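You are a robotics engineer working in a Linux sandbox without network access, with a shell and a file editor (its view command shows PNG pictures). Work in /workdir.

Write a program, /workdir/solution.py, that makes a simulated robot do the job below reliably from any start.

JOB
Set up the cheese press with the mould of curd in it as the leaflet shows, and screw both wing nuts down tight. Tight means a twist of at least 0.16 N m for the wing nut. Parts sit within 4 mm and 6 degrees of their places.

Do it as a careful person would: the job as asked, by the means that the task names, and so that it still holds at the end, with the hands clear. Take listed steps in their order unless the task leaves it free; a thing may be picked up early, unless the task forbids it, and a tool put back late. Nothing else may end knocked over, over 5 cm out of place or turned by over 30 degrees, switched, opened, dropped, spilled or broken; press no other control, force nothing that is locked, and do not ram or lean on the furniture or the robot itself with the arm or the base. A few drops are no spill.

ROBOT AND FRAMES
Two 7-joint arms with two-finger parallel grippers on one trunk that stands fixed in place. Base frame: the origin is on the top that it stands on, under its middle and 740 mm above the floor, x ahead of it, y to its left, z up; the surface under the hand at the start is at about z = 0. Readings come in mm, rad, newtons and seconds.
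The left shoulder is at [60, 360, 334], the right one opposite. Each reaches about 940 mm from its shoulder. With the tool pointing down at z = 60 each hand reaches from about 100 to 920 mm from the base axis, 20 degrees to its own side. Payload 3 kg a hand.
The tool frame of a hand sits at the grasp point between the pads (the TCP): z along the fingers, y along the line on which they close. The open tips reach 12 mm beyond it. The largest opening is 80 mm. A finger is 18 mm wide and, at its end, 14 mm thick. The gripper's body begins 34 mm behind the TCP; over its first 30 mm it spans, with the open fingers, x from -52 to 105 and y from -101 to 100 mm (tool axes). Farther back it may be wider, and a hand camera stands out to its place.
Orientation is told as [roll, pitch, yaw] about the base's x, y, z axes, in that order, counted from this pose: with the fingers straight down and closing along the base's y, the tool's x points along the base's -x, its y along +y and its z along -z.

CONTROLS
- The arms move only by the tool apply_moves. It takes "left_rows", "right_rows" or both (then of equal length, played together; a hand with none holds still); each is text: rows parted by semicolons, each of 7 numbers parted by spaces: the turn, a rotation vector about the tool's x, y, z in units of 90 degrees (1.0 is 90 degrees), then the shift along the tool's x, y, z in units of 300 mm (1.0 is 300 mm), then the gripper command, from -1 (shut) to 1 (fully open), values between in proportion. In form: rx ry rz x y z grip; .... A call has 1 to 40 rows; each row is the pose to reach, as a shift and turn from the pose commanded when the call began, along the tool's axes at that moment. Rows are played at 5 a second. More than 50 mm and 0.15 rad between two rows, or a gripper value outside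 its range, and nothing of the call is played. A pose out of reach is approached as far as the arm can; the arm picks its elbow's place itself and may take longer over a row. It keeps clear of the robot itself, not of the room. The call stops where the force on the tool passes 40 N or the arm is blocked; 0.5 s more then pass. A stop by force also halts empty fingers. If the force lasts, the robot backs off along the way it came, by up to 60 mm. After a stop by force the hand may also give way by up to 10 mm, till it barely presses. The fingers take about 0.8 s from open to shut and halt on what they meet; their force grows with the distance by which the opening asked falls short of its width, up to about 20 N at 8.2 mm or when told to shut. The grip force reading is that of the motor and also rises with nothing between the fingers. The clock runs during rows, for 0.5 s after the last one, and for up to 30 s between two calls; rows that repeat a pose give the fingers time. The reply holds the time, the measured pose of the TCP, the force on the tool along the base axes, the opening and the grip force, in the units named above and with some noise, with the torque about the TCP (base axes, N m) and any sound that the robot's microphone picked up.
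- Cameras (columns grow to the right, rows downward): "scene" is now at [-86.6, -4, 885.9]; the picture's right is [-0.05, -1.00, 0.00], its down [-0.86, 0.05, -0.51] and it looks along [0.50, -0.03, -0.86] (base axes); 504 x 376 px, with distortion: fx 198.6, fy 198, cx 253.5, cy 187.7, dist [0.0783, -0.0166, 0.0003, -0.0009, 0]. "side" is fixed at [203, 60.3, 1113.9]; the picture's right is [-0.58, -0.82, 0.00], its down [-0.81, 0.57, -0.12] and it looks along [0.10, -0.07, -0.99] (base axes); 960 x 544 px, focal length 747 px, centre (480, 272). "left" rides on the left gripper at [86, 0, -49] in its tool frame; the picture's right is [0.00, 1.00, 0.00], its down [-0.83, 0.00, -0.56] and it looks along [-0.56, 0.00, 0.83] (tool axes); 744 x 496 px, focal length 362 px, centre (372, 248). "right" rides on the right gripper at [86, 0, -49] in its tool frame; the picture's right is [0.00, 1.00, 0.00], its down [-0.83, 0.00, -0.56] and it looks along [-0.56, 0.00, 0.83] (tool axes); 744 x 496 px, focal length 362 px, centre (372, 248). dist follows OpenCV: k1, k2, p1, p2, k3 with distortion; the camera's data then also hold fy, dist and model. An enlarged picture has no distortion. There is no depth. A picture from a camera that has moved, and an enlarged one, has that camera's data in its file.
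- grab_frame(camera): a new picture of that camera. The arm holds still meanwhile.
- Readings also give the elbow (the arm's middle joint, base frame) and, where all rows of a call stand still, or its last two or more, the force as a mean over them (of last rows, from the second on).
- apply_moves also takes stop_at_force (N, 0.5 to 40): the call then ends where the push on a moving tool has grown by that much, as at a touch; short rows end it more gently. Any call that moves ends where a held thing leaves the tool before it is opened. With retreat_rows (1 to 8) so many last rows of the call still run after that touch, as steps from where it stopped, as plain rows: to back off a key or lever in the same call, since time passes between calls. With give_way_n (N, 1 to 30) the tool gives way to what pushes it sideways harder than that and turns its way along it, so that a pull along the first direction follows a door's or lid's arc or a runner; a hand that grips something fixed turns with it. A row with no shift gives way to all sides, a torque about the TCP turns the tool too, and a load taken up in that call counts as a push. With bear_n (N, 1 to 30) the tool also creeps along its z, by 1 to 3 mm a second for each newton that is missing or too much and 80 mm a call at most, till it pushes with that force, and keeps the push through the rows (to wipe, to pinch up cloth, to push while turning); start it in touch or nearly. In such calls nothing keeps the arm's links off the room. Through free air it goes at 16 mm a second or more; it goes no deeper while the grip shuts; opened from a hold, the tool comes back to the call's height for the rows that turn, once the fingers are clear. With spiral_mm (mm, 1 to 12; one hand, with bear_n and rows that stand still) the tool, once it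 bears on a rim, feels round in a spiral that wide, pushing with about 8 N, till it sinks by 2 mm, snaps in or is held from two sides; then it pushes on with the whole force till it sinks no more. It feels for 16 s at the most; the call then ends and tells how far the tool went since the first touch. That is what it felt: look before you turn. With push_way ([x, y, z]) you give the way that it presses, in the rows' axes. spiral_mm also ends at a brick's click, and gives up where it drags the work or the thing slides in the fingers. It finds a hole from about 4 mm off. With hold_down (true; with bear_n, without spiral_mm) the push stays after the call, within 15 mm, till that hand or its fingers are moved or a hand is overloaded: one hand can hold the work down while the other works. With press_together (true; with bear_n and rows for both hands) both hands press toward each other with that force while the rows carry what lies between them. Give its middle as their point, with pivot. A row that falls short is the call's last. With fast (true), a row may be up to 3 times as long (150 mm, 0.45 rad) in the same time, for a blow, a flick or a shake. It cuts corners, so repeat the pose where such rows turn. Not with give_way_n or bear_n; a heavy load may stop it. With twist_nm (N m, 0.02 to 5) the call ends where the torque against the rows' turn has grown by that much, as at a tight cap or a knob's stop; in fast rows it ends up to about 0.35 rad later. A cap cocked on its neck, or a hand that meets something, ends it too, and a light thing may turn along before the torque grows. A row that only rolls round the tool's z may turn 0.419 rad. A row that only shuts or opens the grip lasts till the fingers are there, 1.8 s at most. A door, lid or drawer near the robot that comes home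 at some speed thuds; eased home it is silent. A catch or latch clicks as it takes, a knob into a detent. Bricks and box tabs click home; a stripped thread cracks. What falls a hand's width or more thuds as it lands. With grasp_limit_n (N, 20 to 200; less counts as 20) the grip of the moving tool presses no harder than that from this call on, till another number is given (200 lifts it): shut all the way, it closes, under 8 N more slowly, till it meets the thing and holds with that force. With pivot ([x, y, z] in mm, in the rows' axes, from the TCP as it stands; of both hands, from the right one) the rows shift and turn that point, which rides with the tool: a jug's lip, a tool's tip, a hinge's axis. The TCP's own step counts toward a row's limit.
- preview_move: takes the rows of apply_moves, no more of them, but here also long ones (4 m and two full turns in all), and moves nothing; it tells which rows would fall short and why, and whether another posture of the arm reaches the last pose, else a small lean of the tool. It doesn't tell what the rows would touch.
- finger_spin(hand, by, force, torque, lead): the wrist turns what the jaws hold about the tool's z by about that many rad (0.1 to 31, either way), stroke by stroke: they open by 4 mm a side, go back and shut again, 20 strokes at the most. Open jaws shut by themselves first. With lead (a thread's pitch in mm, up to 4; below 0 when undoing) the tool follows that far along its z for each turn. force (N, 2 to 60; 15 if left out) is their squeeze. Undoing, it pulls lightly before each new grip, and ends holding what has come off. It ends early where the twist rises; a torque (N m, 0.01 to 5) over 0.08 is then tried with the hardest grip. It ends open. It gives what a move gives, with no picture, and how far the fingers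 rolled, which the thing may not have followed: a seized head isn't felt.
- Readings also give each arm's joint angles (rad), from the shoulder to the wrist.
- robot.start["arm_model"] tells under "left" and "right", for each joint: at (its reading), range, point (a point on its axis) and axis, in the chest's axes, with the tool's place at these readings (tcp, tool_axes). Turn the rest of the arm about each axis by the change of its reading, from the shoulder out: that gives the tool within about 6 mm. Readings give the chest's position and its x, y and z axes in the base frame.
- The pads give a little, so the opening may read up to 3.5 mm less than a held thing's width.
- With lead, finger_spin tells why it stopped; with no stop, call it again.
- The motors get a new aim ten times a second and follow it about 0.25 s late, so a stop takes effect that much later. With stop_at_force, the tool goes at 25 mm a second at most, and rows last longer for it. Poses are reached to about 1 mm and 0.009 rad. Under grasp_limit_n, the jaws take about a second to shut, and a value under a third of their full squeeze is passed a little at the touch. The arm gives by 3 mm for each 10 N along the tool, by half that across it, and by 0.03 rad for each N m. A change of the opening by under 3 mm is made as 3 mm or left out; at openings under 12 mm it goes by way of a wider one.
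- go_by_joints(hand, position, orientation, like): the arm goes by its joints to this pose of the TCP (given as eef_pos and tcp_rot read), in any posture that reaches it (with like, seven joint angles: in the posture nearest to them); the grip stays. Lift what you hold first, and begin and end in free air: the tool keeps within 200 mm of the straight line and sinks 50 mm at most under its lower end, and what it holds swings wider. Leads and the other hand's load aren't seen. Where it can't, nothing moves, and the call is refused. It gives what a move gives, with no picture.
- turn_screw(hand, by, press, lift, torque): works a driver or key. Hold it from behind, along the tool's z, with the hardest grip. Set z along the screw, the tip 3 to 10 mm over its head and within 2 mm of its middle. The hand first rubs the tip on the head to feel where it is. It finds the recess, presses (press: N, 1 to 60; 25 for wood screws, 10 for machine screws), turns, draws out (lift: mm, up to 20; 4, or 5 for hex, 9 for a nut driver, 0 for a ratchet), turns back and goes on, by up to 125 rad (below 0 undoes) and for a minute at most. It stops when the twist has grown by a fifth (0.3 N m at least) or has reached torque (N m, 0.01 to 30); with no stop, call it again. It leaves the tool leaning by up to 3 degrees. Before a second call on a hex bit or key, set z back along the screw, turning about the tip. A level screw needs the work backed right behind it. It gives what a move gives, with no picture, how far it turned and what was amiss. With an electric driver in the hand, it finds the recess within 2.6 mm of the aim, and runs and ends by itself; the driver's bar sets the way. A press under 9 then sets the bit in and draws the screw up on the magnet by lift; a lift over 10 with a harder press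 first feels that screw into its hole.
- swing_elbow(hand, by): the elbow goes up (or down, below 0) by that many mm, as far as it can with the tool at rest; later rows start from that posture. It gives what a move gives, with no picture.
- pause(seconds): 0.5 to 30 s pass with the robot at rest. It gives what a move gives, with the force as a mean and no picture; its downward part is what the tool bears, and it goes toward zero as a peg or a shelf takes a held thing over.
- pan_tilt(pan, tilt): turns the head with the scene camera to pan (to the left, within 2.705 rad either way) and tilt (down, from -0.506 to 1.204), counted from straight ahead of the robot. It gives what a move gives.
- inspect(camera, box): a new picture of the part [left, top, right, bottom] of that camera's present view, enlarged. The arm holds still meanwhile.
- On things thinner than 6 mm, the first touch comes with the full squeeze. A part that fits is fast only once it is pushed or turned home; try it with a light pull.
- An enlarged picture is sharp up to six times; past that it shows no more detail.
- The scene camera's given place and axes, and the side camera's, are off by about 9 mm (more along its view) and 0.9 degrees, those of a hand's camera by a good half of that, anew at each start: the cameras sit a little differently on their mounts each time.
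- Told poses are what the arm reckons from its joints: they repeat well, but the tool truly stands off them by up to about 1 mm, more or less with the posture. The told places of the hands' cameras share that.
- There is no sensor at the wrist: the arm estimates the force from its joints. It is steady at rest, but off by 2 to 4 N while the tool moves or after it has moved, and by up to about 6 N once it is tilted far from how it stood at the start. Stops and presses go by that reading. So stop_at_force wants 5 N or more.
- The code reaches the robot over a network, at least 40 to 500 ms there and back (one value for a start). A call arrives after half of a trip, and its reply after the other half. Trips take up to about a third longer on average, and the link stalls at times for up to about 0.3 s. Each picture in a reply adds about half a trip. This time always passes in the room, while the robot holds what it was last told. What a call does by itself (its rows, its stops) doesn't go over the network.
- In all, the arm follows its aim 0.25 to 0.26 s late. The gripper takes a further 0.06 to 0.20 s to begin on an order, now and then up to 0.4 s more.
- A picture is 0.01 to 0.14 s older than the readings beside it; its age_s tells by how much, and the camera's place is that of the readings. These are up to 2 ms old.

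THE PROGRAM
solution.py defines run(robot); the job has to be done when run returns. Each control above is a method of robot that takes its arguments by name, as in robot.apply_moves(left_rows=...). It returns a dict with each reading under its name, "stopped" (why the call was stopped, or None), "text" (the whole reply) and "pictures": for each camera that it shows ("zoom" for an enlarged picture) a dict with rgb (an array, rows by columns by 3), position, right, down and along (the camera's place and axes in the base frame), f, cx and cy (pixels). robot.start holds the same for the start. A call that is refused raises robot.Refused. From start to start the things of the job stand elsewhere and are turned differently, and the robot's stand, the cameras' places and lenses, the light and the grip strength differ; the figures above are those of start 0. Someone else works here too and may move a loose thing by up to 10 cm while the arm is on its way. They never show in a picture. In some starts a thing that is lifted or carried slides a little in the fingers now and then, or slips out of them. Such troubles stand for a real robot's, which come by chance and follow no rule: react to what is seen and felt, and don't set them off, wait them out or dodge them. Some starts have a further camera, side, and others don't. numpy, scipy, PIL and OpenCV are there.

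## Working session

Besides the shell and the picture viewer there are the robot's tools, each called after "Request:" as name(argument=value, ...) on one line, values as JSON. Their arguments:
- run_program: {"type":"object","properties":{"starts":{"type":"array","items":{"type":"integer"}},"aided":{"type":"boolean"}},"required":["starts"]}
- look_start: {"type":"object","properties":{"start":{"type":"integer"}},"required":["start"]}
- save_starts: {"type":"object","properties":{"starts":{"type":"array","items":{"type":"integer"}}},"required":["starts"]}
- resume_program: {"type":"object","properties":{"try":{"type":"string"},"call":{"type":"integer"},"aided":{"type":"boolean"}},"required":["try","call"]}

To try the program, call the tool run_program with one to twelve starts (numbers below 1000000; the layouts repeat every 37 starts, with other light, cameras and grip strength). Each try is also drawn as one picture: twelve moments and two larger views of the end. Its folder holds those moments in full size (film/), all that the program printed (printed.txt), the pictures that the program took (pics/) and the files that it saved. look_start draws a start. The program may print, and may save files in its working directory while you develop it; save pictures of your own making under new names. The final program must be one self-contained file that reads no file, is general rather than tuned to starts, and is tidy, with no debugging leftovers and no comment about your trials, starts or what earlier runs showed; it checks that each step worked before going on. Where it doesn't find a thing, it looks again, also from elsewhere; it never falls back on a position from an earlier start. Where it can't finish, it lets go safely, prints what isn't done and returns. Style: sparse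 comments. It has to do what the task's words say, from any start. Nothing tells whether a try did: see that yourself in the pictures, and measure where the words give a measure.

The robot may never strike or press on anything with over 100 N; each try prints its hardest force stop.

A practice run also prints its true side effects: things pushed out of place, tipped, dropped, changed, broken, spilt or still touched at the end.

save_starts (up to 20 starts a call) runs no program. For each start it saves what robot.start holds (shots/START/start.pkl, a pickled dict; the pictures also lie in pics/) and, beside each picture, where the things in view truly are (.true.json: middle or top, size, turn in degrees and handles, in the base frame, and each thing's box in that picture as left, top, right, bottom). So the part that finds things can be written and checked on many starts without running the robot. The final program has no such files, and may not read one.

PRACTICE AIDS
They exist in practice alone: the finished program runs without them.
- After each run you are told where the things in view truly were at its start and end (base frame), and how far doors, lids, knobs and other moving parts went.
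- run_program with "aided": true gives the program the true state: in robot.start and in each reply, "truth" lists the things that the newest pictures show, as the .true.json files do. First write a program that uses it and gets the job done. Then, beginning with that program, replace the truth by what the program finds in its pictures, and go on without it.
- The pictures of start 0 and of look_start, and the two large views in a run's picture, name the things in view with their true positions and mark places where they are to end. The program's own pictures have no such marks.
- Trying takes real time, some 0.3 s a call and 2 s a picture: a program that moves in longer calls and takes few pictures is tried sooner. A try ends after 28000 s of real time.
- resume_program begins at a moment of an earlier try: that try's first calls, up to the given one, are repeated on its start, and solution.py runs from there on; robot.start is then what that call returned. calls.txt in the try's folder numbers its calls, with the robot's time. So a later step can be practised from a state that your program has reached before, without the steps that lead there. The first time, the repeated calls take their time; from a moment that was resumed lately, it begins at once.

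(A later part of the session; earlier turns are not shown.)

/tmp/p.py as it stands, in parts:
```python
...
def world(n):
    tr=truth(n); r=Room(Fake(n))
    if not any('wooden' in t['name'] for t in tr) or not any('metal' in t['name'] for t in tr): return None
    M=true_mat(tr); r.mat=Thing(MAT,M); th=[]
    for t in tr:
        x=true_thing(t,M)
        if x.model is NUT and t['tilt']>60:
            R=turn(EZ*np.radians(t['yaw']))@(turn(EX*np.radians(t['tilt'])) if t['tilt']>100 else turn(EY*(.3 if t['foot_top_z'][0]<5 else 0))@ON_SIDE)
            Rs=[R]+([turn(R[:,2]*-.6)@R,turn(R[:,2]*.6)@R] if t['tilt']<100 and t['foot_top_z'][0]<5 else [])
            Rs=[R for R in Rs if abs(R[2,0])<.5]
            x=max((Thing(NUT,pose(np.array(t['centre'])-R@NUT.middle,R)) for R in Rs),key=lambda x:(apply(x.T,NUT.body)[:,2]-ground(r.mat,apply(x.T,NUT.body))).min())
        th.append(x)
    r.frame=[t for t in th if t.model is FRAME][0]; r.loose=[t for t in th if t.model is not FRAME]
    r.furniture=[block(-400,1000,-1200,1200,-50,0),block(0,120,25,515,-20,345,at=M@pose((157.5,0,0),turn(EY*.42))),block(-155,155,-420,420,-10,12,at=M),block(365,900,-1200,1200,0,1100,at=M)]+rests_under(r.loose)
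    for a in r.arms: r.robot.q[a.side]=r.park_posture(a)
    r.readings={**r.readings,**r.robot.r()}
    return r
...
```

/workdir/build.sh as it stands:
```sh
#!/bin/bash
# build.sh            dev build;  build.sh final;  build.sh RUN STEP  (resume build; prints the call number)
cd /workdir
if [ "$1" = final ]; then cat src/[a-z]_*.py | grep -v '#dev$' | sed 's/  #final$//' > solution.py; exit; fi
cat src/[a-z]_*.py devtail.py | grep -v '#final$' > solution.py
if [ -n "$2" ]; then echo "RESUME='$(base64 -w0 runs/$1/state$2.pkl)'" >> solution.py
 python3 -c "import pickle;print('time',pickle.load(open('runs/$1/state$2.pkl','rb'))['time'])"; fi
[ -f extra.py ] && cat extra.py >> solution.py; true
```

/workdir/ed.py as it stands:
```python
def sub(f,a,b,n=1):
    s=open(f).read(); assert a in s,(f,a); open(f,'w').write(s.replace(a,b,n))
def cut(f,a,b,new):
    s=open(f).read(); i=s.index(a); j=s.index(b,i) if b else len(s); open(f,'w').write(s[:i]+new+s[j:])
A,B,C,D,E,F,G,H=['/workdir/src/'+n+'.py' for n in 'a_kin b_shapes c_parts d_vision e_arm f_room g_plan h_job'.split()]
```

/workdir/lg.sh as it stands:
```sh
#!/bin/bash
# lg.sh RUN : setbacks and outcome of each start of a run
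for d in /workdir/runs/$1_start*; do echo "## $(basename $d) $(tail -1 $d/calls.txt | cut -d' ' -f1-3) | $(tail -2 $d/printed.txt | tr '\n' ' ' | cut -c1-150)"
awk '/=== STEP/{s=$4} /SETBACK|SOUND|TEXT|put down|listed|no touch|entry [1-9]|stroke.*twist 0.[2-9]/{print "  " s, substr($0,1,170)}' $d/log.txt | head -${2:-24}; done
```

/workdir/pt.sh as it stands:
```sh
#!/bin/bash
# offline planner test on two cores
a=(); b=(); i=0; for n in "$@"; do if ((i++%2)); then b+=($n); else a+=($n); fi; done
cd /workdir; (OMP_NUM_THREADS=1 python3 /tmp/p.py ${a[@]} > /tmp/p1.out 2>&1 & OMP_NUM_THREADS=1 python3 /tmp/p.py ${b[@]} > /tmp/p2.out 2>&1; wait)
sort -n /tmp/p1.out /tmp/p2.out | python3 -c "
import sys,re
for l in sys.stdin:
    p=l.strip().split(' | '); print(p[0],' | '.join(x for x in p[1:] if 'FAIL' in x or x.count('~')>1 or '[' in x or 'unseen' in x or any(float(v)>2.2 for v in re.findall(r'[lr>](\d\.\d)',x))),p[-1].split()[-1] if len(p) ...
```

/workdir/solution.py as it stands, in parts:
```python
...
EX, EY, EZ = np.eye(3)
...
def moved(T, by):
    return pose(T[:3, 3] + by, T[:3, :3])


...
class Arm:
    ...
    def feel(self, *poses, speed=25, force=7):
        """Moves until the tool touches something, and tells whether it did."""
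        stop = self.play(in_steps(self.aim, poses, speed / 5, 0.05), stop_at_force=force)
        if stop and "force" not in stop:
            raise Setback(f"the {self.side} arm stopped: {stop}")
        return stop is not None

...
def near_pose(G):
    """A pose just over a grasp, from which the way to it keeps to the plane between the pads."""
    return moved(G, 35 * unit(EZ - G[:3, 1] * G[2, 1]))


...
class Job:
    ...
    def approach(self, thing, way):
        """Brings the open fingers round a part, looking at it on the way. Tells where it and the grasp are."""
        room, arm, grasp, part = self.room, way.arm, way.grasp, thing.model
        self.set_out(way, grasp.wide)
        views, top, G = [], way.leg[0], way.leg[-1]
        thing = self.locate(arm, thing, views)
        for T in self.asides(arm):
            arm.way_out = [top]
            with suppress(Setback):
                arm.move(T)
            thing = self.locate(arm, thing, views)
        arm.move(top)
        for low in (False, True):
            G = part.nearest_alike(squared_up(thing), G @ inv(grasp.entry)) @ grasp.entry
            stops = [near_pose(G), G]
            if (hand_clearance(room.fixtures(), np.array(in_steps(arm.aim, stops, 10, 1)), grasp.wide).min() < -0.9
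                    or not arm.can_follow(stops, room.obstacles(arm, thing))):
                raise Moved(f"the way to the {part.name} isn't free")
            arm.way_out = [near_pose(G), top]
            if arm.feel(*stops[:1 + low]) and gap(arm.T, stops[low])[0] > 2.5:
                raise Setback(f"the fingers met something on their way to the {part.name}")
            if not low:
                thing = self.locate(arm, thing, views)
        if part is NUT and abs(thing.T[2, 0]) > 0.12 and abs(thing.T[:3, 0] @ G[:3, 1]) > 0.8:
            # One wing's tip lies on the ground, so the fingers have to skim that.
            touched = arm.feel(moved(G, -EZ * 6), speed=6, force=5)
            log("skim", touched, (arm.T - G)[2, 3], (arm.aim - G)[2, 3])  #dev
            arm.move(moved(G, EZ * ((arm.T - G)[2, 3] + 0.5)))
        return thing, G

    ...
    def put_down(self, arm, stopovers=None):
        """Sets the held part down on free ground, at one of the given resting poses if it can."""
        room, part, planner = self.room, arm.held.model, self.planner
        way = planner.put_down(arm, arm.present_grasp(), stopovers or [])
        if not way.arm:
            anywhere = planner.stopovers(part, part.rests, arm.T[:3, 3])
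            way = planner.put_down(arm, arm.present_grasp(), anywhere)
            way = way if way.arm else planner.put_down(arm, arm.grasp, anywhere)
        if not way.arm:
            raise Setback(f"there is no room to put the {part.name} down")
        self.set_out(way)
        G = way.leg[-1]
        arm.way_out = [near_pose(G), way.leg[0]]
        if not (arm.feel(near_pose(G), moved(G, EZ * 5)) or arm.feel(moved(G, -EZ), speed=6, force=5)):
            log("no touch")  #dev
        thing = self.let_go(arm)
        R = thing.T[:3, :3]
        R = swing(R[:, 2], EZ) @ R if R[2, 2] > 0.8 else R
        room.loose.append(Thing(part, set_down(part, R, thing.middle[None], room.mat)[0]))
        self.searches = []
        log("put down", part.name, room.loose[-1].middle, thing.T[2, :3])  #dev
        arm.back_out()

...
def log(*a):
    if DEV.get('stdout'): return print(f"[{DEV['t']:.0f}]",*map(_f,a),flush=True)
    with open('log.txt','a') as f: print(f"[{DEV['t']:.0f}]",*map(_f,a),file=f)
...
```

```bash
cd /workdir && sed -i 's/r.park_posture(a)/PARKED.copy()/' /tmp/p.py p_offline.py && python3 - <<'E'
from ed import *
sub(H,"""        if not (arm.feel(near_pose(G), moved(G, EZ * 5)) or arm.feel(moved(G, -EZ), speed=6, force=5)):
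            log("no touch")  #dev
""","""        if not arm.feel(near_pose(G), moved(G, EZ * 5)):
            arm.feel(moved(G, -EZ), speed=6, force=5)
""")
sub(H,"""            touched = arm.feel(moved(G, -EZ * 6), speed=6, force=5)
            log("skim", touched, (arm.T - G)[2, 3], (arm.aim - G)[2, 3])  #dev
""","""            arm.feel(moved(G, -EZ * 6), speed=6, force=5)
            log("skim", (arm.T - G)[2, 3], (arm.aim - G)[2, 3])  #dev
""")
E
./build.sh && python3 -c "
import ast;ast.parse(open('solution.py').read())" && time ./pt.sh 6 9
```

```text
6  spri r2.5p0~90 l1.3p-50>0.4 58
9  wing l2.4p0~90 l0.8p80~23 r0.7p0>1.3 [19s] 56 56
real	0m58.659s
user	1m52.494s
sys	0m1.293s
```

Request:
run_program(starts=[120,122,123,124,125,126,127,128])

```text
start 120: the program ran to its end; ended at 1945 s after 1417 calls; force stops 0; side effects: none; picture: runs/043_start120/film.png
truly, at the start (base frame, mm): cheese press frame middle [262.0, -30.0, 135.0], turned -22.0 degrees; whey dish middle [255.0, 275.0, 24.0], turned -90.0 degrees; drain plate middle [412.0, 275.0, 23.0], turned -90.0 degrees; mould of curd middle [422.0, -275.0, 55.0], turned -90.0 degrees; round follower middle [235.0, -270.0, 26.0], turned -90.0 degrees; pusher block middle [419.0, -406.0, 40.0], turned -71.0 degrees; wooden press bar middle [330.0, 158.0, 31.0], turned 0.0 degrees; metal top bar middle [330.0, -178.0, 26.0], turned 0.0 degrees; thick washer middle [210.0, -370.0, 24.0], turned -90.0 degrees; thick washer middle [316.0, -370.0, 24.0], turned -90.0 degrees; pressure spring middle [111.0, 163.0, 16.0], turned -164.0 degrees; thick washer middle [263.0, -370.0, 24.0], turned -90.0 degrees; thick washer middle [369.0, -370.0, 24.0], turned -90.0 degrees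; pressure spring middle [265.0, 433.0, 10.0], turned 180.0 degrees; wing nut middle [367.0, 417.0, 10.0], turned 17.0 degrees; wing nut middle [440.0, 377.0, 24.0], turned -90.0 degrees
truly, at the end (base frame, mm): cheese press frame middle [262.0, -30.0, 135.0], turned -22.0 degrees; whey dish middle [262.0, -29.0, 55.0], turned -110.0 degrees; drain plate middle [263.0, -27.0, 59.0], turned 52.0 degrees; mould of curd middle [263.0, -28.0, 98.0], turned -172.0 degrees; round follower middle [262.0, -28.0, 125.0], turned -97.0 degrees; pusher block middle [262.0, -29.0, 148.0], turned 56.0 degrees; wooden press bar middle [262.0, -29.0, 185.0], turned -22.0 degrees; metal top bar middle [261.0, -30.0, 237.0], turned -22.0 degrees; thick washer middle [350.0, -65.0, 244.0], turned 50.0 degrees; thick washer middle [350.0, -65.0, 197.0], turned -144.0 degrees; pressure spring middle [174.0, 5.0, 217.0], turned -164.0 degrees; thick washer middle [173.0, 6.0, 244.0], turned -138.0 degrees; thick washer middle [173.0, 5.0, 197.0], turned -80.0 degrees; pressure spring middle [349.0, -64.0, 217.0], turned -95.0 degrees; wing nut middle [350.0, -65.0, 262.0], turned 98.0 degrees; wing nut middle [174.0, 6.0, 262.0], turned -123.0 degrees
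The press is set up and tight.

start 122: the program ran to its end; ended at 641 s after 371 calls; force stops 1, the hardest at 54 N; side effects: none; picture: runs/043_start122/film.png
truly, at the start (base frame, mm): cheese press frame middle [313.0, -188.0, 133.0], turned 0.0 degrees; whey dish middle [169.0, 205.0, 18.0], turned 35.0 degrees; drain plate middle [462.0, 125.0, 23.0], turned -90.0 degrees; mould of curd middle [472.0, -425.0, 55.0], turned -90.0 degrees; round follower middle [162.0, -507.0, 14.0], turned 104.0 degrees; pusher block middle [345.0, -424.0, 40.0], turned -1.0 degrees; wooden press bar middle [380.0, 8.0, 31.0], turned 0.0 degrees; metal top bar middle [380.0, -328.0, 26.0], turned 0.0 degrees; thick washer middle [260.0, -520.0, 24.0], turned -90.0 degrees; thick washer middle [366.0, -520.0, 24.0], turned -90.0 degrees; pressure spring middle [187.0, -62.0, 16.0], turned -82.0 degrees; thick washer middle [313.0, -520.0, 24.0], turned -90.0 degrees; thick washer middle [419.0, -520.0, 24.0], turned -90.0 degrees; pressure spring middle [325.0, 230.0, 28.0], turned -90.0 degrees; wing nut middle [401.0, 235.0, 22.0], turned -173.0 degrees; wing nut middle [473.0, 242.0, 22.0], turned 1.0 degrees
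truly, at the end (base frame, mm): cheese press frame middle [307.0, -191.0, 133.0], turned -3.0 degrees; whey dish middle [309.0, -192.0, 53.0], turned 168.0 degrees; drain plate middle [308.0, -191.0, 57.0], turned -62.0 degrees; mould of curd middle [307.0, -191.0, 97.0], turned 74.0 degrees; round follower middle [306.0, -193.0, 123.0], turned 135.0 degrees; pusher block middle [328.0, -320.0, 50.0], turned 7.0 degrees; wooden press bar middle [401.0, -159.0, 100.0], turned 180.0 degrees; metal top bar middle [380.0, -328.0, 26.0], turned 0.0 degrees; thick washer middle [260.0, -520.0, 24.0], turned -90.0 degrees; thick washer middle [366.0, -520.0, 24.0], turned -90.0 degrees; thick washer middle [313.0, -520.0, 24.0], turned -90.0 degrees; thick washer middle [419.0, -520.0, 24.0], turned -90.0 degrees; pressure spring middle [325.0, 230.0, 28.0], turned -90.0 degrees; wing nut middle [398.0, 235.0, 21.0], turned -173.0 degrees; wing nut middle [470.0, 242.0, 21.0], turned 1.0 degrees
Stopped: the pusher has moved.
Not done: put in the pusher, put in the wooden bar, put in the washer, put in the washer, put in the spring, put in the spring, put in the metal bar, put in the washer, put in the washer, put in the wing nut, put in the wing nut, tighten a wing nut, tighten a wing nut.

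start 123: the program ran to its end; ended at 482 s after 281 calls; force stops 0; side effects: none; picture: runs/043_start123/film.png
truly, at the start (base frame, mm): cheese press frame middle [268.0, -110.0, 135.0], turned -90.0 degrees; whey dish middle [255.0, 175.0, 24.0], turned -90.0 degrees; drain plate middle [412.0, 175.0, 23.0], turned -90.0 degrees; mould of curd middle [464.0, -374.0, 55.0], turned 151.0 degrees; round follower middle [113.0, -479.0, 14.0], turned -167.0 degrees; pusher block middle [318.0, -519.0, 40.0], turned -177.0 degrees; wooden press bar middle [330.0, 58.0, 31.0], turned 0.0 degrees; metal top bar middle [330.0, -278.0, 26.0], turned 0.0 degrees; thick washer middle [210.0, -470.0, 24.0], turned -90.0 degrees; thick washer middle [316.0, -470.0, 24.0], turned -90.0 degrees; pressure spring middle [146.0, 198.0, 16.0], turned 79.0 degrees; thick washer middle [263.0, -470.0, 24.0], turned -90.0 degrees; thick washer middle [369.0, -470.0, 24.0], turned -90.0 degrees; pressure spring middle [275.0, 280.0, 28.0], turned -90.0 degrees; wing nut middle [370.0, 277.0, 24.0], turned -90.0 degrees; wing nut middle [440.0, 277.0, 24.0], turned -90.0 degrees
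truly, at the end (base frame, mm): cheese press frame middle [268.0, -110.0, 135.0], turned -90.0 degrees; whey dish middle [269.0, -110.0, 55.0], turned -30.0 degrees; drain plate middle [389.0, 171.0, 23.0], turned -133.0 degrees; mould of curd middle [464.0, -374.0, 55.0], turned 151.0 degrees; round follower middle [113.0, -479.0, 14.0], turned -167.0 degrees; pusher block middle [318.0, -519.0, 40.0], turned -177.0 degrees; wooden press bar middle [330.0, 58.0, 31.0], turned 0.0 degrees; metal top bar middle [330.0, -278.0, 26.0], turned 0.0 degrees; thick washer middle [210.0, -470.0, 24.0], turned -90.0 degrees; thick washer middle [316.0, -470.0, 24.0], turned -90.0 degrees; pressure spring middle [146.0, 198.0, 16.0], turned 79.0 degrees; thick washer middle [263.0, -470.0, 24.0], turned -90.0 degrees; thick washer middle [369.0, -470.0, 24.0], turned -90.0 degrees; pressure spring middle [275.0, 280.0, 28.0], turned -90.0 degrees; wing nut middle [370.0, 277.0, 24.0], turned -90.0 degrees; wing nut middle [440.0, 277.0, 24.0], turned -90.0 degrees
Stopped: the seat of the drain plate isn't to be seen.
Not done: put in the drain plate, put in the mould, put in the follower, put in the pusher, put in the wooden bar, put in the washer, put in the washer, put in the spring, put in the spring, put in the metal bar, put in the washer, put in the washer, put in the wing nut, put in the wing nut, tighten a wing nut, tighten a wing nut.

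start 124: the program ran to its end; ended at 1820 s after 1147 calls; force stops 0; side effects: none; picture: runs/043_start124/film.png
truly, at the start (base frame, mm): cheese press frame middle [318.0, -110.0, 135.0], turned -90.0 degrees; whey dish middle [166.0, 192.0, 18.0], turned 50.0 degrees; drain plate middle [462.0, 175.0, 23.0], turned -90.0 degrees; mould of curd middle [525.0, -374.0, 55.0], turned 178.0 degrees; round follower middle [186.0, -354.0, 20.0], turned -15.0 degrees; pusher block middle [509.0, -559.0, 20.0], turned -180.0 degrees; wooden press bar middle [380.0, 58.0, 31.0], turned 0.0 degrees; metal top bar middle [380.0, -278.0, 26.0], turned 0.0 degrees; thick washer middle [260.0, -470.0, 24.0], turned -90.0 degrees; thick washer middle [366.0, -470.0, 24.0], turned -90.0 degrees; pressure spring middle [191.0, 315.0, 16.0], turned -25.0 degrees; thick washer middle [313.0, -470.0, 24.0], turned -90.0 degrees; thick washer middle [419.0, -470.0, 24.0], turned -90.0 degrees; pressure spring middle [325.0, 280.0, 28.0], turned -90.0 degrees; wing nut middle [420.0, 277.0, 24.0], turned -90.0 degrees; wing nut middle [380.0, 321.0, 11.0], turned -64.0 degrees
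truly, at the end (base frame, mm): cheese press frame middle [318.0, -110.0, 135.0], turned -90.0 degrees; whey dish middle [317.0, -110.0, 55.0], turned 128.0 degrees; drain plate middle [316.0, -109.0, 59.0], turned 135.0 degrees; mould of curd middle [316.0, -108.0, 98.0], turned 163.0 degrees; round follower middle [316.0, -108.0, 125.0], turned 81.0 degrees; pusher block middle [316.0, -109.0, 148.0], turned 33.0 degrees; wooden press bar middle [318.0, -110.0, 185.0], turned 90.0 degrees; metal top bar middle [318.0, -110.0, 237.0], turned 90.0 degrees; thick washer middle [318.0, -15.0, 244.0], turned -174.0 degrees; thick washer middle [319.0, -15.0, 197.0], turned -150.0 degrees; pressure spring middle [318.0, -205.0, 217.0], turned 33.0 degrees; thick washer middle [319.0, -205.0, 244.0], turned 22.0 degrees; thick washer middle [319.0, -205.0, 197.0], turned -72.0 degrees; pressure spring middle [318.0, -16.0, 217.0], turned -179.0 degrees; wing nut middle [318.0, -15.0, 262.0], turned -74.0 degrees; wing nut middle [318.0, -205.0, 262.0], turned -60.0 degrees
The press is set up and tight.

start 125: the program ran to its end; ended at 2164 s after 1247 calls; force stops 0; side effects: none; picture: runs/043_start125/film.png
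truly, at the start (base frame, mm): cheese press frame middle [318.0, 40.0, 135.0], turned -90.0 degrees; whey dish middle [305.0, 325.0, 24.0], turned -90.0 degrees; drain plate middle [462.0, 325.0, 23.0], turned -90.0 degrees; mould of curd middle [531.0, -238.0, 55.0], turned -81.0 degrees; round follower middle [181.0, -230.0, 20.0], turned 84.0 degrees; pusher block middle [527.0, -369.0, 40.0], turned 62.0 degrees; wooden press bar middle [380.0, 208.0, 31.0], turned 0.0 degrees; metal top bar middle [380.0, -128.0, 26.0], turned 0.0 degrees; thick washer middle [260.0, -320.0, 24.0], turned -90.0 degrees; thick washer middle [366.0, -320.0, 24.0], turned -90.0 degrees; pressure spring middle [178.0, 331.0, 16.0], turned 122.0 degrees; thick washer middle [313.0, -320.0, 24.0], turned -90.0 degrees; thick washer middle [419.0, -320.0, 24.0], turned -90.0 degrees; pressure spring middle [343.0, 487.0, 10.0], turned 0.0 degrees; wing nut middle [420.0, 427.0, 24.0], turned -90.0 degrees; wing nut middle [479.0, 445.0, 22.0], turned -146.0 degrees
truly, at the end (base frame, mm): cheese press frame middle [318.0, 40.0, 135.0], turned -90.0 degrees; whey dish middle [319.0, 39.0, 55.0], turned 122.0 degrees; drain plate middle [319.0, 38.0, 59.0], turned -135.0 degrees; mould of curd middle [319.0, 38.0, 98.0], turned 39.0 degrees; round follower middle [319.0, 37.0, 125.0], turned 27.0 degrees; pusher block middle [319.0, 37.0, 148.0], turned -130.0 degrees; wooden press bar middle [318.0, 41.0, 185.0], turned -90.0 degrees; metal top bar middle [319.0, 41.0, 237.0], turned 90.0 degrees; thick washer middle [319.0, -54.0, 244.0], turned 159.0 degrees; thick washer middle [319.0, -54.0, 197.0], turned -136.0 degrees; pressure spring middle [318.0, -54.0, 217.0],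 turned 71.0 degrees; thick washer middle [318.0, 136.0, 244.0], turned -10.0 degrees; thick washer middle [319.0, 135.0, 197.0], turned -96.0 degrees; pressure spring middle [318.0, 137.0, 216.0], turned 178.0 degrees; wing nut middle [318.0, 135.0, 262.0], turned -54.0 degrees; wing nut middle [318.0, -55.0, 262.0], turned 120.0 degrees
The press is set up and tight.

start 126: the program ran to its end; ended at 1627 s after 1196 calls; force stops 0; side effects: none; picture: runs/043_start126/film.png
truly, at the start (base frame, mm): cheese press frame middle [318.0, -10.0, 135.0], turned -90.0 degrees; whey dish middle [305.0, 275.0, 24.0], turned -90.0 degrees; drain plate middle [462.0, 275.0, 23.0], turned -90.0 degrees; mould of curd middle [526.0, -276.0, 55.0], turned 99.0 degrees; round follower middle [206.0, -278.0, 22.0], turned 159.0 degrees; pusher block middle [570.0, -474.0, 20.0], turned 38.0 degrees; wooden press bar middle [380.0, 158.0, 31.0], turned 0.0 degrees; metal top bar middle [380.0, -178.0, 26.0], turned 0.0 degrees; thick washer middle [260.0, -370.0, 24.0], turned -90.0 degrees; thick washer middle [366.0, -370.0, 24.0], turned -90.0 degrees; pressure spring middle [184.0, 340.0, 16.0], turned -124.0 degrees; thick washer middle [313.0, -370.0, 24.0], turned -90.0 degrees; thick washer middle [419.0, -370.0, 24.0], turned -90.0 degrees; pressure spring middle [334.0, 403.0, 28.0], turned 141.0 degrees; wing nut middle [420.0, 377.0, 24.0], turned -90.0 degrees; wing nut middle [490.0, 377.0, 24.0], turned -90.0 degrees
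truly, at the end (base frame, mm): cheese press frame middle [318.0, -10.0, 135.0], turned -90.0 degrees; whey dish middle [318.0, -10.0, 55.0], turned -89.0 degrees; drain plate middle [318.0, -10.0, 59.0], turned -120.0 degrees; mould of curd middle [319.0, -10.0, 98.0], turned -156.0 degrees; round follower middle [319.0, -9.0, 125.0], turned -154.0 degrees; pusher block middle [318.0, -8.0, 148.0], turned -72.0 degrees; wooden press bar middle [318.0, -10.0, 185.0], turned -90.0 degrees; metal top bar middle [318.0, -9.0, 237.0], turned 90.0 degrees; thick washer middle [317.0, -104.0, 244.0], turned 158.0 degrees; thick washer middle [318.0, -104.0, 197.0], turned -118.0 degrees; pressure spring middle [318.0, -104.0, 217.0], turned -141.0 degrees; thick washer middle [318.0, 86.0, 244.0], turned 163.0 degrees; thick washer middle [318.0, 85.0, 197.0], turned -91.0 degrees; pressure spring middle [318.0, 85.0, 217.0], turned -154.0 degrees; wing nut middle [318.0, 85.0, 262.0], turned -91.0 degrees; wing nut middle [318.0, -105.0, 262.0], turned -60.0 degrees
The press is set up and tight.

start 127: the program ran to its end; ended at 1823 s after 1065 calls; force stops 0; side effects: none; picture: runs/043_start127/film.png
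truly, at the start (base frame, mm): cheese press frame middle [318.0, 40.0, 135.0], turned -90.0 degrees; whey dish middle [305.0, 325.0, 24.0], turned -90.0 degrees; drain plate middle [462.0, 325.0, 23.0], turned -90.0 degrees; mould of curd middle [472.0, -225.0, 55.0], turned -90.0 degrees; round follower middle [212.0, -218.0, 23.0], turned -76.0 degrees; pusher block middle [312.0, -413.0, 20.0], turned 1.0 degrees; wooden press bar middle [380.0, 208.0, 31.0], turned 0.0 degrees; metal top bar middle [380.0, -128.0, 26.0], turned 0.0 degrees; thick washer middle [260.0, -320.0, 24.0], turned -90.0 degrees; thick washer middle [366.0, -320.0, 24.0], turned -90.0 degrees; pressure spring middle [177.0, 415.0, 16.0], turned 126.0 degrees; thick washer middle [313.0, -320.0, 24.0], turned -90.0 degrees; thick washer middle [419.0, -320.0, 24.0], turned -90.0 degrees; pressure spring middle [325.0, 430.0, 28.0], turned -90.0 degrees; wing nut middle [409.0, 470.0, 11.0], turned -54.0 degrees; wing nut middle [485.0, 449.0, 22.0], turned 95.0 degrees
truly, at the end (base frame, mm): cheese press frame middle [318.0, 40.0, 135.0], turned -90.0 degrees; whey dish middle [318.0, 40.0, 55.0], turned 118.0 degrees; drain plate middle [318.0, 40.0, 59.0], turned -90.0 degrees; mould of curd middle [318.0, 41.0, 98.0], turned 30.0 degrees; round follower middle [318.0, 41.0, 125.0], turned -133.0 degrees; pusher block middle [318.0, 40.0, 148.0], turned -176.0 degrees; wooden press bar middle [318.0, 41.0, 185.0], turned -90.0 degrees; metal top bar middle [318.0, 41.0, 237.0], turned -90.0 degrees; thick washer middle [318.0, -55.0, 244.0], turned 158.0 degrees; thick washer middle [318.0, -56.0, 197.0], turned -134.0 degrees; pressure spring middle [318.0, -55.0, 217.0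], turned 67.0 degrees; thick washer middle [317.0, 135.0, 244.0], turned -23.0 degrees; thick washer middle [317.0, 135.0, 197.0], turned -114.0 degrees; pressure spring middle [318.0, 136.0, 217.0], turned 62.0 degrees; wing nut middle [318.0, 135.0, 268.0], turned 114.0 degrees; wing nut middle [499.0, 457.0, 21.0], turned 77.0 degrees
Stopped: no arm can take the wing nut where it lies.
Not done: put in the wing nut, tighten a wing nut, tighten a wing nut.

start 128: the program ran to its end; ended at 1773 s after 1156 calls; force stops 0; side effects: none; picture: runs/043_start128/film.png
truly, at the start (base frame, mm): cheese press frame middle [305.0, 135.0, 135.0], turned -90.0 degrees; whey dish middle [167.0, 527.0, 19.0], turned -57.0 degrees; drain plate middle [448.0, 421.0, 23.0], turned -90.0 degrees; mould of curd middle [461.0, -129.0, 55.0], turned -90.0 degrees; round follower middle [157.0, -127.0, 14.0], turned -119.0 degrees; pusher block middle [503.0, -278.0, 40.0], turned 172.0 degrees; wooden press bar middle [366.0, 303.0, 31.0], turned 0.0 degrees; metal top bar middle [368.0, -33.0, 26.0], turned 0.0 degrees; thick washer middle [249.0, -225.0, 24.0], turned -90.0 degrees; thick washer middle [355.0, -225.0, 24.0], turned -90.0 degrees; pressure spring middle [177.0, 407.0, 16.0], turned -54.0 degrees; thick washer middle [302.0, -225.0, 24.0], turned -90.0 degrees; thick washer middle [408.0, -224.0, 24.0], turned -90.0 degrees; pressure spring middle [317.0, 389.0, 28.0], turned -10.0 degrees; wing nut middle [324.0, 522.0, 22.0], turned 139.0 degrees; wing nut middle [475.0, 523.0, 24.0], turned -90.0 degrees
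truly, at the end (base frame, mm): cheese press frame middle [303.0, 136.0, 135.0], turned -90.0 degrees; whey dish middle [303.0, 137.0, 55.0], turned 132.0 degrees; drain plate middle [304.0, 138.0, 59.0], turned -134.0 degrees; mould of curd middle [304.0, 139.0, 98.0], turned 18.0 degrees; round follower middle [304.0, 139.0, 125.0], turned -163.0 degrees; pusher block middle [304.0, 139.0, 148.0], turned -139.0 degrees; wooden press bar middle [304.0, 136.0, 185.0], turned -90.0 degrees; metal top bar middle [303.0, 136.0, 237.0], turned 90.0 degrees; thick washer middle [303.0, 42.0, 244.0], turned -159.0 degrees; thick washer middle [303.0, 232.0, 244.0], turned 0.0 degrees; pressure spring middle [303.0, 42.0, 216.0], turned -122.0 degrees; thick washer middle [303.0, 42.0, 197.0], turned -160.0 degrees; thick washer middle [303.0, 231.0, 197.0], turned 123.0 degrees; pressure spring middle [303.0, 231.0, 217.0], turned -57.0 degrees; wing nut middle [303.0, 41.0, 262.0], turned -75.0 degrees; wing nut middle [303.0, 231.0, 262.0], turned -30.0 degrees
The press is set up and tight.
```

```bash
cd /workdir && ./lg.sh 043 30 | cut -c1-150
```

```text
## 043_start120 1412 1944.9 s | The press is set up and tight. 
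  0 [112] height whey dish 0.36 entry 5.40 drop -0.00
  1 [183] height drain plate 1.18 entry 18.30 drop 0.00
  2 [256] height mould 0.57 entry 14.10 drop -0.00
  3 [326] height follower -0.30 entry 30.20 drop 0.00
  4 [385] height pusher 0.63 entry 18.00 drop -0.00
  5 [450] height wooden bar 0.66 entry 81.50 drop 0.00
  6 [509] height washer 12.60 entry 63.50 drop 8.00
  7 [558] height washer 11.82 entry 63.50 drop 8.00
  8 [574]   TEXT ["right hand out of reach, approached as far as the arm can: row 11 (row 11: the arm would meet the robot's body; short by 4.0 mm and
  8 [577]   TEXT ["right hand out of reach, approached as far as the arm can: row 8 (row 8: the arm would meet the robot's body; short by 4.0 mm and 0
  8 [578]   TEXT ["right hand out of reach, approached as far as the arm can: row 3 (row 3: the arm would meet the robot's body; short by 4.0 mm and 0
  8 [580]   TEXT ["right hand out of reach, approached as far as the arm can: row 3 (row 3: the arm would meet the robot's body; short by 4.0 mm and 0
  8 [580] SETBACK the right arm doesn't get to where it should
  8 [617] height spring -3.50 entry 56.50 drop -0.00
  9 [642] SETBACK the way to the spring isn't free
  9 [666] SETBACK the way to the spring isn't free
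  9 [676] SETBACK the way to the spring isn't free
  9 [723] put down spring [ 430.29 -288.93   28.02] [ 0. -0. -1.]
  9 [776] height spring -3.03 entry 56.50 drop -0.00
  10 [796] SETBACK the way to the metal bar isn't free
  10 [817] SETBACK the way to the metal bar isn't free
  10 [874] height metal bar 0.60 entry 24.50 drop -0.00
  11 [931] height washer 0.19 entry 16.50 drop 0.00
  12 [955]   TEXT ["left hand out of reach, approached as far as the arm can: row 8 (row 8: the arm would meet the robot's body; short by 4.0 mm and 0
  12 [955] SETBACK the left arm stopped: it fell short
  12 [974]   TEXT ["left hand out of reach, approached as far as the arm can: row 2 (row 2: the arm would meet the robot's body; short by 4.0 mm and 0
  12 [974] SETBACK the left arm stopped: it fell short
  12 [990]   TEXT ["left hand out of reach, approached as far as the arm can: row 3 (row 3: the arm would meet the robot's body; short by 4.0 mm and 0
  12 [990] SETBACK the left arm stopped: it fell short
  12 [1036] height washer -0.35 entry 16.50 drop 0.01
## 043_start122 369 640.8 s | Stopped: the pusher has moved. Not done: put in the pusher, put in the wooden bar, put in the washer, put in the washer,
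  0 [121] height whey dish -0.32 entry 5.40 drop -0.00
  1 [194] height drain plate 0.19 entry 18.30 drop -0.00
  2 [270] height mould -0.17 entry 14.10 drop 0.01
  3 [344] height follower -0.75 entry 30.20 drop -0.00
  4 [385]   SOUND heard: thud
  4 [385] SETBACK the part slipped out of the fingers
  4 [398] SETBACK the pusher sits crooked
  4 [399] SETBACK the pusher is no longer where it was
  4 [439] listed [('wooden bar', [380.0, 8.0, 31.0]), ('metal bar', [380.0, -328.0, 27.0]), ('washer', [260.0, -520.0, 24.0]), ('washer', [419.0, -521
  4 [439] SETBACK the pusher isn't to be found
  4 [464] SETBACK the pusher sits crooked
  4 [468] SETBACK the pusher has moved
  4 [468] SETBACK no arm can take the pusher where it lies
  4 [508] listed [('wooden bar', [380.0, 8.0, 31.0]), ('metal bar', [380.0, -328.0, 27.0]), ('pusher', [464.0, 9.0, 32.0]), ('washer', [366.0, -520.0,
  4 [535] SETBACK the pusher has moved
  4 [555] SETBACK the pusher has moved
  4 [565] SETBACK the pusher has moved
  4 [594] SETBACK the press has moved
  4 [594] SETBACK the pusher can't be put in as it is held
  4 [616] put down pusher [ 443.57 -153.79   32.77] [-0.01  1.    0.03]
  4 [630] SETBACK the right arm stopped: stopped (right hand): the force on the tool passed its limit at 54 N (the readings are from after the stop); 
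  4 [636] SETBACK the pusher has moved
## 043_start123 281 481.7 s | Stopped: the seat of the drain plate isn't to be seen. Not done: put in the drain plate, put in the mould, put in the fo
  0 [122] height whey dish 0.26 entry 5.40 drop -0.00
  1 [179] SETBACK the seat of the drain plate isn't to be seen
  1 [179] SETBACK the drain plate can't be put in as it is held
  1 [195] put down drain plate [389.04 169.91  23.  ] [-0. -0.  1.]
  1 [235] SETBACK the seat of the drain plate isn't to be seen
  1 [235] SETBACK the drain plate can't be put in as it is held
  1 [250] put down drain plate [388.88 169.52  23.  ] [-0.  0.  1.]
  1 [290] SETBACK the seat of the drain plate isn't to be seen
  1 [290] SETBACK the drain plate can't be put in as it is held
  1 [306] put down drain plate [388.67 169.93  23.  ] [-0. -0.  1.]
  1 [345] SETBACK the seat of the drain plate isn't to be seen
  1 [345] SETBACK the drain plate can't be put in as it is held
  1 [360] put down drain plate [389.   169.99  23.  ] [-0.  0.  1.]
  1 [400] SETBACK the seat of the drain plate isn't to be seen
  1 [400] SETBACK the drain plate can't be put in as it is held
  1 [417] put down drain plate [388.75 170.07  23.  ] [-0.01  0.    1.  ]
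  1 [457] SETBACK the seat of the drain plate isn't to be seen
  1 [472] put down drain plate [388.69 170.05  23.  ] [-0. -0.  1.]
## 043_start124 1145 1819.7 s | The press is set up and tight. 
  0 [127] height whey dish 1.16 entry 5.40 drop -0.00
  1 [200] entry 1 [0.86 1.35 0.  ] -0.34 True
  1 [204] entry 2 [-0.73  1.42  0.  ] 0.06 True
  1 [207] entry 3 [-1.6   0.08  0.  ] -0.24 True
  1 [212] entry 4 [-0.86 -1.35  0.  ] -1.02 True
  1 [217] entry 5 [ 0.73 -1.42  0.  ] -8.12 False
  1 [220] height drain plate 0.98 entry 18.30 drop 0.00
  2 [289] height mould -0.48 entry 14.10 drop -0.00
  3 [345] put down follower [ 461.7  -388.68   26.  ] [0.45 0.01 0.89]
  3 [394] height follower -1.82 entry 30.20 drop -0.00
  4 [461] height pusher -0.70 entry 18.00 drop -0.00
  5 [525] height wooden bar -0.04 entry 81.00 drop 0.00
  6 [580] height washer 12.13 entry 63.00 drop 8.00
  7 [631] height washer 12.30 entry 63.00 drop 8.00
  8 [686] height spring -3.96 entry 56.00 drop -0.01
  9 [746] height spring -3.63 entry 56.00 drop 0.01
  10 [809] height metal bar -0.41 entry 24.00 drop -0.01
  11 [866] height washer 0.26 entry 16.00 drop 0.00
  12 [924] height washer -0.47 entry 16.00 drop -0.00
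  14 [1051] put down wing nut [418.95 190.75  22.64] [ 0.35  0.94 -0.  ]
  14 [1081] SETBACK the wing nut has moved
  14 [1101] SETBACK the wing nut has moved
  14 [1162] put down wing nut [479.14 251.16  21.5 ] [-0.01  1.   -0.  ]
  14 [1213] put down wing nut [439.46 150.82  24.15] [-0.1   0.38  0.92]
  15 [1502] stroke 0.16 wound 31.52 twist 0.20
  15 [1509] stroke 0.08 wound 31.60 twist 0.25
  15 [1515] stroke 0.08 wound 31.68 twist 0.32
  16 [1722] SETBACK the left arm stopped: stopped in row 1 (left hand): the held thing left the tool; the commanded pose is now the measured one
  16 [1776] stroke 0.08 wound 31.04 twist 0.26
  16 [1783] stroke 0.08 wound 31.12 twist 0.31
## 043_start125 1241 2163.4 s | The press is set up and tight. 
  0 [138] height whey dish -0.42 entry 5.40 drop -0.01
  1 [224] height drain plate 0.92 entry 18.30 drop -0.00
  2 [307] height mould -0.27 entry 14.10 drop -0.00
  3 [383] height follower -0.63 entry 30.20 drop 0.00
  4 [423] SETBACK the part slipped out of the fingers
  4 [440] SETBACK the pusher isn't at its seat
  4 [489] listed [('wooden bar', [380.0, 209.0, 31.0]), ('metal bar', [381.0, -127.0, 25.0]), ('pusher', [528.0, -369.0, 39.0]), ('washer', [420.0, -3
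  4 [554] height pusher 0.50 entry 18.00 drop -0.00
  5 [633] height wooden bar -0.75 entry 80.51 drop -0.00
  6 [703] height washer 11.59 entry 62.51 drop 8.00
  7 [759] height washer 11.69 entry 62.51 drop 8.00
  8 [786] SETBACK the spring has moved
  8 [842] height spring -3.98 entry 55.51 drop 0.01
  9 [913] height spring -3.32 entry 55.51 drop -0.00
  10 [984] height metal bar 2.08 entry 23.51 drop 0.00
  11 [1024] SETBACK the left arm stopped: it fell short
  11 [1051] SETBACK the washer isn't at its seat
  11 [1102] listed [('washer', [315.0, -315.0, 23.0]), ('washer', [262.0, -320.0, 23.0]), ('wing nut', [421.0, 429.0, 24.0]), ('wing nut', [477.0, 446
  11 [1166] height washer 0.51 entry 15.51 drop 0.00
  12 [1224] height washer 2.09 entry 15.51 drop -0.00
  14 [1354] SETBACK the part slipped out of the fingers
  14 [1374] SETBACK the wing nut isn't at its seat
  14 [1419] listed [('wing nut', [435.0, 327.0, 21.0])]
  14 [1472] SETBACK the way to the wing nut isn't free
  14 [1529] put down wing nut [480.35 401.46  21.51] [-0.01  1.    0.  ]
  14 [1587] put down wing nut [320.51 381.1   24.15] [-0.1   0.38  0.92]
  15 [1883] stroke 1.44 wound 31.60 twist 0.20
  15 [1891] stroke 0.08 wound 31.68 twist 0.62
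  16 [2125] stroke 0.08 wound 31.52 twist 0.27
  17 [2155] stroke 0.32 wound 32.00 twist 0.65
## 043_start126 1196 1626.7 s | The press is set up and tight. 
  0 [117] height whey dish -0.76 entry 5.40 drop -0.00
  1 [188] height drain plate 0.22 entry 18.30 drop -0.00
  2 [254] height mould 0.43 entry 14.10 drop 0.00
  3 [323] height follower -0.14 entry 30.20 drop -0.00
  4 [345] SETBACK the pusher has moved
  4 [393] height pusher 0.67 entry 18.00 drop 0.01
  5 [460] height wooden bar 0.22 entry 81.58 drop 0.00
  6 [517] height washer 12.28 entry 63.58 drop 8.00
  7 [568] height washer 12.75 entry 63.58 drop 8.00
  8 [622] height spring -3.70 entry 56.58 drop -0.00
  9 [643]   TEXT ["right hand out of reach, approached as far as the arm can: row 3 (row 3: the arm would meet the robot's body; short by 6.0 mm and 0
  9 [643] SETBACK the right arm stopped: it fell short
  9 [688] height spring -3.36 entry 56.58 drop 0.00
  10 [754] height metal bar -0.54 entry 24.58 drop -0.00
  11 [808] entry 1 [0.54 0.84 0.  ] -7.52 False
  11 [811] height washer 0.51 entry 16.58 drop 0.00
  12 [862] height washer -1.67 entry 16.58 drop -0.00
  15 [1337] stroke 0.32 wound 31.42 twist 0.23
  15 [1344] stroke 0.08 wound 31.50 twist 0.20
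  15 [1352] stroke 0.16 wound 31.66 twist 0.32
  16 [1579] stroke 0.08 wound 31.52 twist 0.22
  16 [1586] stroke 0.08 wound 31.60 twist 0.27
  16 [1593] stroke 0.08 wound 31.68 twist 0.34
  17 [1619] stroke 0.32 wound 31.98 twist 0.60
## 043_start127 1064 1823.0 s | Stopped: no arm can take the wing nut where it lies. Not done: put in the wing nut, tighten a wing nut, tighten a wing
  0 [128] height whey dish -1.34 entry 5.40 drop -0.00
  1 [205] height drain plate -0.39 entry 18.30 drop 0.00
  2 [280] height mould 0.66 entry 14.10 drop 0.00
  3 [348] height follower -0.40 entry 30.20 drop 0.00
  4 [407] height pusher 0.62 entry 18.00 drop -0.00
  5 [472] height wooden bar 50.56 entry 81.50 drop 0.00
  6 [534] height washer 12.21 entry 63.50 drop 8.00
  7 [583] height washer 11.21 entry 63.50 drop 8.01
  8 [650] height spring -3.46 entry 56.50 drop 0.00
  9 [681]   TEXT ["right hand out of reach, approached as far as the arm can: row 2 (row 2: the arm would meet the robot's body; short by 4.0 mm and 0
  9 [681] SETBACK the right arm stopped: it fell short
  9 [704] SETBACK the way to the spring isn't free
  9 [716] SETBACK the way to the spring isn't free
  9 [762] height spring -0.41 entry 56.50 drop 0.00
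  10 [815] height metal bar 1.15 entry 24.50 drop -0.00
  11 [865] height washer -1.36 entry 16.50 drop 0.01
  12 [918] height washer -1.70 entry 16.50 drop -0.00
  13 [966] SETBACK the fingers missed the wing nut
  13 [969] SETBACK the left arm stopped: it fell short
  13 [987] SETBACK the wing nut has moved
  13 [1023] SETBACK the fingers missed the wing nut
  13 [1025] SETBACK the left arm stopped: it fell short
  13 [1041] SETBACK the wing nut has moved
  13 [1061] SETBACK the wing nut has moved
  13 [1084] SETBACK the wing nut has moved
  13 [1132] put down wing nut [440.03 339.94  21.46] [0.27 0.96 0.  ]
  13 [1182] SETBACK the part slipped out of the fingers
  13 [1195] SETBACK the wing nut isn't at its seat
  13 [1237] listed [('wing nut', [454.0, -254.0, 21.0]), ('wing nut', [499.0, 457.0, 22.0])]
  13 [1296] put down wing nut [ 480.38 -459.76   12.15] [0.06 0.19 0.98]
## 043_start128 1155 1773.0 s | The press is set up and tight. 
  0 [146] height whey dish -0.69 entry 5.40 drop 0.00
  1 [215] height drain plate 1.31 entry 18.30 drop 0.00
  2 [287] height mould 0.52 entry 14.10 drop -0.00
  2 [301] SETBACK the mould sits crooked
  2 [363] height mould -5.75 entry 14.10 drop 0.00
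  2 [377] SETBACK the mould sits crooked
  2 [437] height mould 0.17 entry 14.10 drop -0.00
  3 [507] height follower -0.93 entry 30.20 drop 0.00
  4 [570] height pusher 0.45 entry 18.00 drop 0.00
  5 [637] height wooden bar 0.00 entry 81.09 drop -0.00
  6 [706] height washer 11.52 entry 63.09 drop 8.01
  7 [768] entry 1 [0.54 0.84 0.  ] -7.62 False
  7 [772] height washer 27.93 entry 63.09 drop 24.00
  8 [826] height spring -2.77 entry 56.09 drop -0.00
  9 [881] height spring -3.71 entry 56.09 drop 0.00
  10 [944] height metal bar 0.38 entry 24.09 drop -0.00
  11 [996] height washer -2.56 entry 16.09 drop 0.00
  12 [1051] height washer -1.40 entry 16.09 drop -0.00
  13 [1098] put down wing nut [ 428.83 -143.5    24.15] [ 0. -0.  1.]
  14 [1216] put down wing nut [425.74 436.28  24.15] [-0. -0.  1.]
  15 [1486] stroke 1.04 wound 31.52 twist 0.22
  15 [1492] stroke 0.08 wound 31.60 twist 0.25
  15 [1498] stroke 0.08 wound 31.68 twist 0.34
  16 [1731] stroke 0.08 wound 31.68 twist 0.25
  17 [1766] stroke 0.32 wound 32.00 twist 0.61
```

```bash
cd /workdir && sed -i 's/entry \[1-9\]|/\] entry [1-9]|/' lg.sh && awk '/=== STEP 4/{f=1} f' runs/043_start122/log.txt | cut -c1-210 | head -90
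```

```text
[356] === STEP 4 pusher
[363]   s40 locate 0.91/48 0.79
[365]   s41 locate 0.93/78 0.84
[367]   s42 locate 0.91/82 0.76
[372]   s43 locate 0.89/80 0.78
[374] pick pusher right [ 344.47 -423.96   39.75] tilt 0.00 pitch 30.00
[377] opening 39.30 39.80
[381]   s44 hold 0.87/70 0.39 [-9.36  0.1  15.63 -0.31  0.02 -0.18]
[381]   route right 2 1.00 direct 1.00
[385]   stop go_by_joints the held thing left the tool; the commanded pose i [-1.9 -1.2 -0.6] [ 0.16 -0.46  0.48 -2.4   0.2   1.47 -0.02]
[385]   SOUND heard: thud
[385] SETBACK the part slipped out of the fingers
[394]   posture left [-0.41  0.16 -0.7  -1.91  0.13  2.04 -0.38] got [-0.47  0.15 -0.63 -1.91  0.12  2.04 -0.37]
[394]   s45 press 0.47/542 [-0.62  0.54  0.   -0.   -0.   -0.03]
[398]   s46 seated 0.21/117 0.18 [-1.97  0.79 -5.11 -1.05  1.71 -0.02]
[398] SETBACK the pusher sits crooked
[399]   s47 locate 0.21/59 0.19
[399]   s48 search 0.21/59 0.19
[399] SETBACK the pusher is no longer where it was
[409]   posture left [ 0.57 -0.05 -0.87 -2.03  0.13  1.25  0.34] got [ 0.66 -0.05 -0.95 -2.03  0.12  1.26  0.35]
[429]   posture right [-0.87 -0.23  1.37 -1.99 -0.12  1.32 -0.84] got [-0.82 -0.19  1.33 -1.99 -0.15  1.32 -0.81]
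[439] listed [('wooden bar', [380.0, 8.0, 31.0]), ('metal bar', [380.0, -328.0, 27.0]), ('washer', [260.0, -520.0, 24.0]), ('washer', [419.0, -521.0, 22.0]), ('washer', [313.0, -521.0, 23.0]), ('washer', [366.0
[439] SETBACK the pusher isn't to be found
[461]   posture left [-0.41  0.16 -0.7  -1.92  0.13  2.04 -0.37] got [-0.46  0.15 -0.64 -1.92  0.12  2.04 -0.37]
[461]   s49 press 0.46/542 [-0.11  0.16  0.   -0.   -0.   -0.02]
[464]   s50 seated 0.22/116 0.19 [-1.93  0.99 -4.77 -1.13  1.57 -0.  ]
[464] SETBACK the pusher sits crooked
[468]   s51 locate 0.15/60 0.11
[468]   s52 search 0.37/49 0.21
[468] SETBACK the pusher has moved
[468] SETBACK no arm can take the pusher where it lies
[476]   posture left [ 0.15  0.04 -1.09 -1.88  0.15  1.19 -0.12] got [ 0.02  0.03 -0.95 -1.88  0.15  1.19 -0.12]
[508] listed [('wooden bar', [380.0, 8.0, 31.0]), ('metal bar', [380.0, -328.0, 27.0]), ('pusher', [464.0, 9.0, 32.0]), ('washer', [366.0, -520.0, 24.0]), ('washer', [313.0, -521.0, 23.0]), ('washer', [419.0, -
[524]   route right 3 1.70 direct 1.60
[530]   s53 locate 0.20/35 0.18
[530]   s54 search 0.45/47 0.41
[532]   s55 locate 0.42/44 0.39
[535]   s56 locate 0.44/43 0.40
[535]   s57 search 0.55/28 0.53
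[535] SETBACK the pusher has moved
[541]   posture right [ 0.16 -0.12  0.21 -1.78 -0.13  1.79  0.47] got [ 0.11 -0.12  0.26 -1.78 -0.13  1.78  0.46]
[550]   s58 locate 0.54/65 0.51
[550]   s59 search 0.54/65 0.52
[552]   s60 locate 0.52/67 0.50
[555]   s61 locate 0.47/69 0.45
[555]   s62 search 0.56/69 0.52
[555] SETBACK the pusher has moved
[563]   s63 locate 0.50/61 0.47
[565]   s64 locate 0.37/42 0.35
[565]   s65 search 0.43/34 0.39
[565] SETBACK the pusher has moved
[569]   s66 locate 0.37/44 0.34
[571]   s67 locate 0.06/20 0.05
[571]   s68 search 0.38/29 0.32
[574]   s69 locate 0.37/29 0.33
[574]   s70 search 0.37/29 0.33
[579]   s71 locate 0.41/45 0.38
[582] pick pusher left [296.97   9.76  30.62] tilt 90.07 pitch -50.00
[584] opening 40.00 39.80
[588]   s72 hold 0.53/39 0.22 [ 3.99 -1.   -4.86 -0.09  1.07  0.1 ]
[594]   s73 press 0.20/239 [ 0.04  0.04  0.   -0.   -0.   -1.15]
[594]   s74 press search 0.31/43 [-82.62 113.07   0.     0.21   0.05 -10.81]
[594] SETBACK the press has moved
[594]   s75 hold 0.56/38 0.56 [ 0.4   0.18 -0.12  0.02 -0.25 -0.03]
[594] SETBACK the pusher can't be put in as it is held
[594]   route left 3 1.60 direct 1.60
[608]   posture left [-0.46  0.09 -0.35 -2.28 -1.16  2.47  0.38] got [-0.34  0.1  -0.48 -2.28 -1.16  2.48  0.39]
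[614]   stop apply_moves the force on the tool changed by as much as was as [-4.9  7.1 -1.3]
[615]   drift left [-0.47  0.64 -0.35 -1.94 -0.93  2.52 -0.99] -> [-0.49  0.64 -0.34 -1.94 -0.91  2.52 -1.03] got [-0.47  0.64 -0.35 -1.94 -0.94  2.52 -0.98]
[616]   drift left [-0.47  0.64 -0.35 -1.94 -0.94  2.52 -0.98] -> [-0.49  0.64 -0.34 -1.94 -0.91  2.52 -1.03] got [-0.47  0.64 -0.35 -1.94 -0.94  2.52 -0.98]
[616] put down pusher [ 443.57 -153.79   32.77] [-0.01  1.    0.03]
[628]   posture right [-0.24 -0.12  0.6  -2.2   1.24  2.31 -1.57] got [-0.16 -0.11  0.52 -2.2   1.23  2.32 -1.57]
[630]   posture right [-0.37  0.12  0.9  -2.65  1.87  2.97 -2.36] got [-0.26  0.07  0.75 -2.56  1.72  2.82 -2.17]
[630]   stop go_by_joints the force on the tool passed its limit at 54 N (th [-3.8  0.2 -1.3]
[630] SETBACK the right arm stopped: stopped (right hand): the force on the tool passed its limit at 54 N (the readings are from after the stop); the commanded pose is now the measured one
[636]   s76 locate 0.04/62 0.04
[636]   s77 search 0.32/62 0.30
[636] SETBACK the pusher has moved
```

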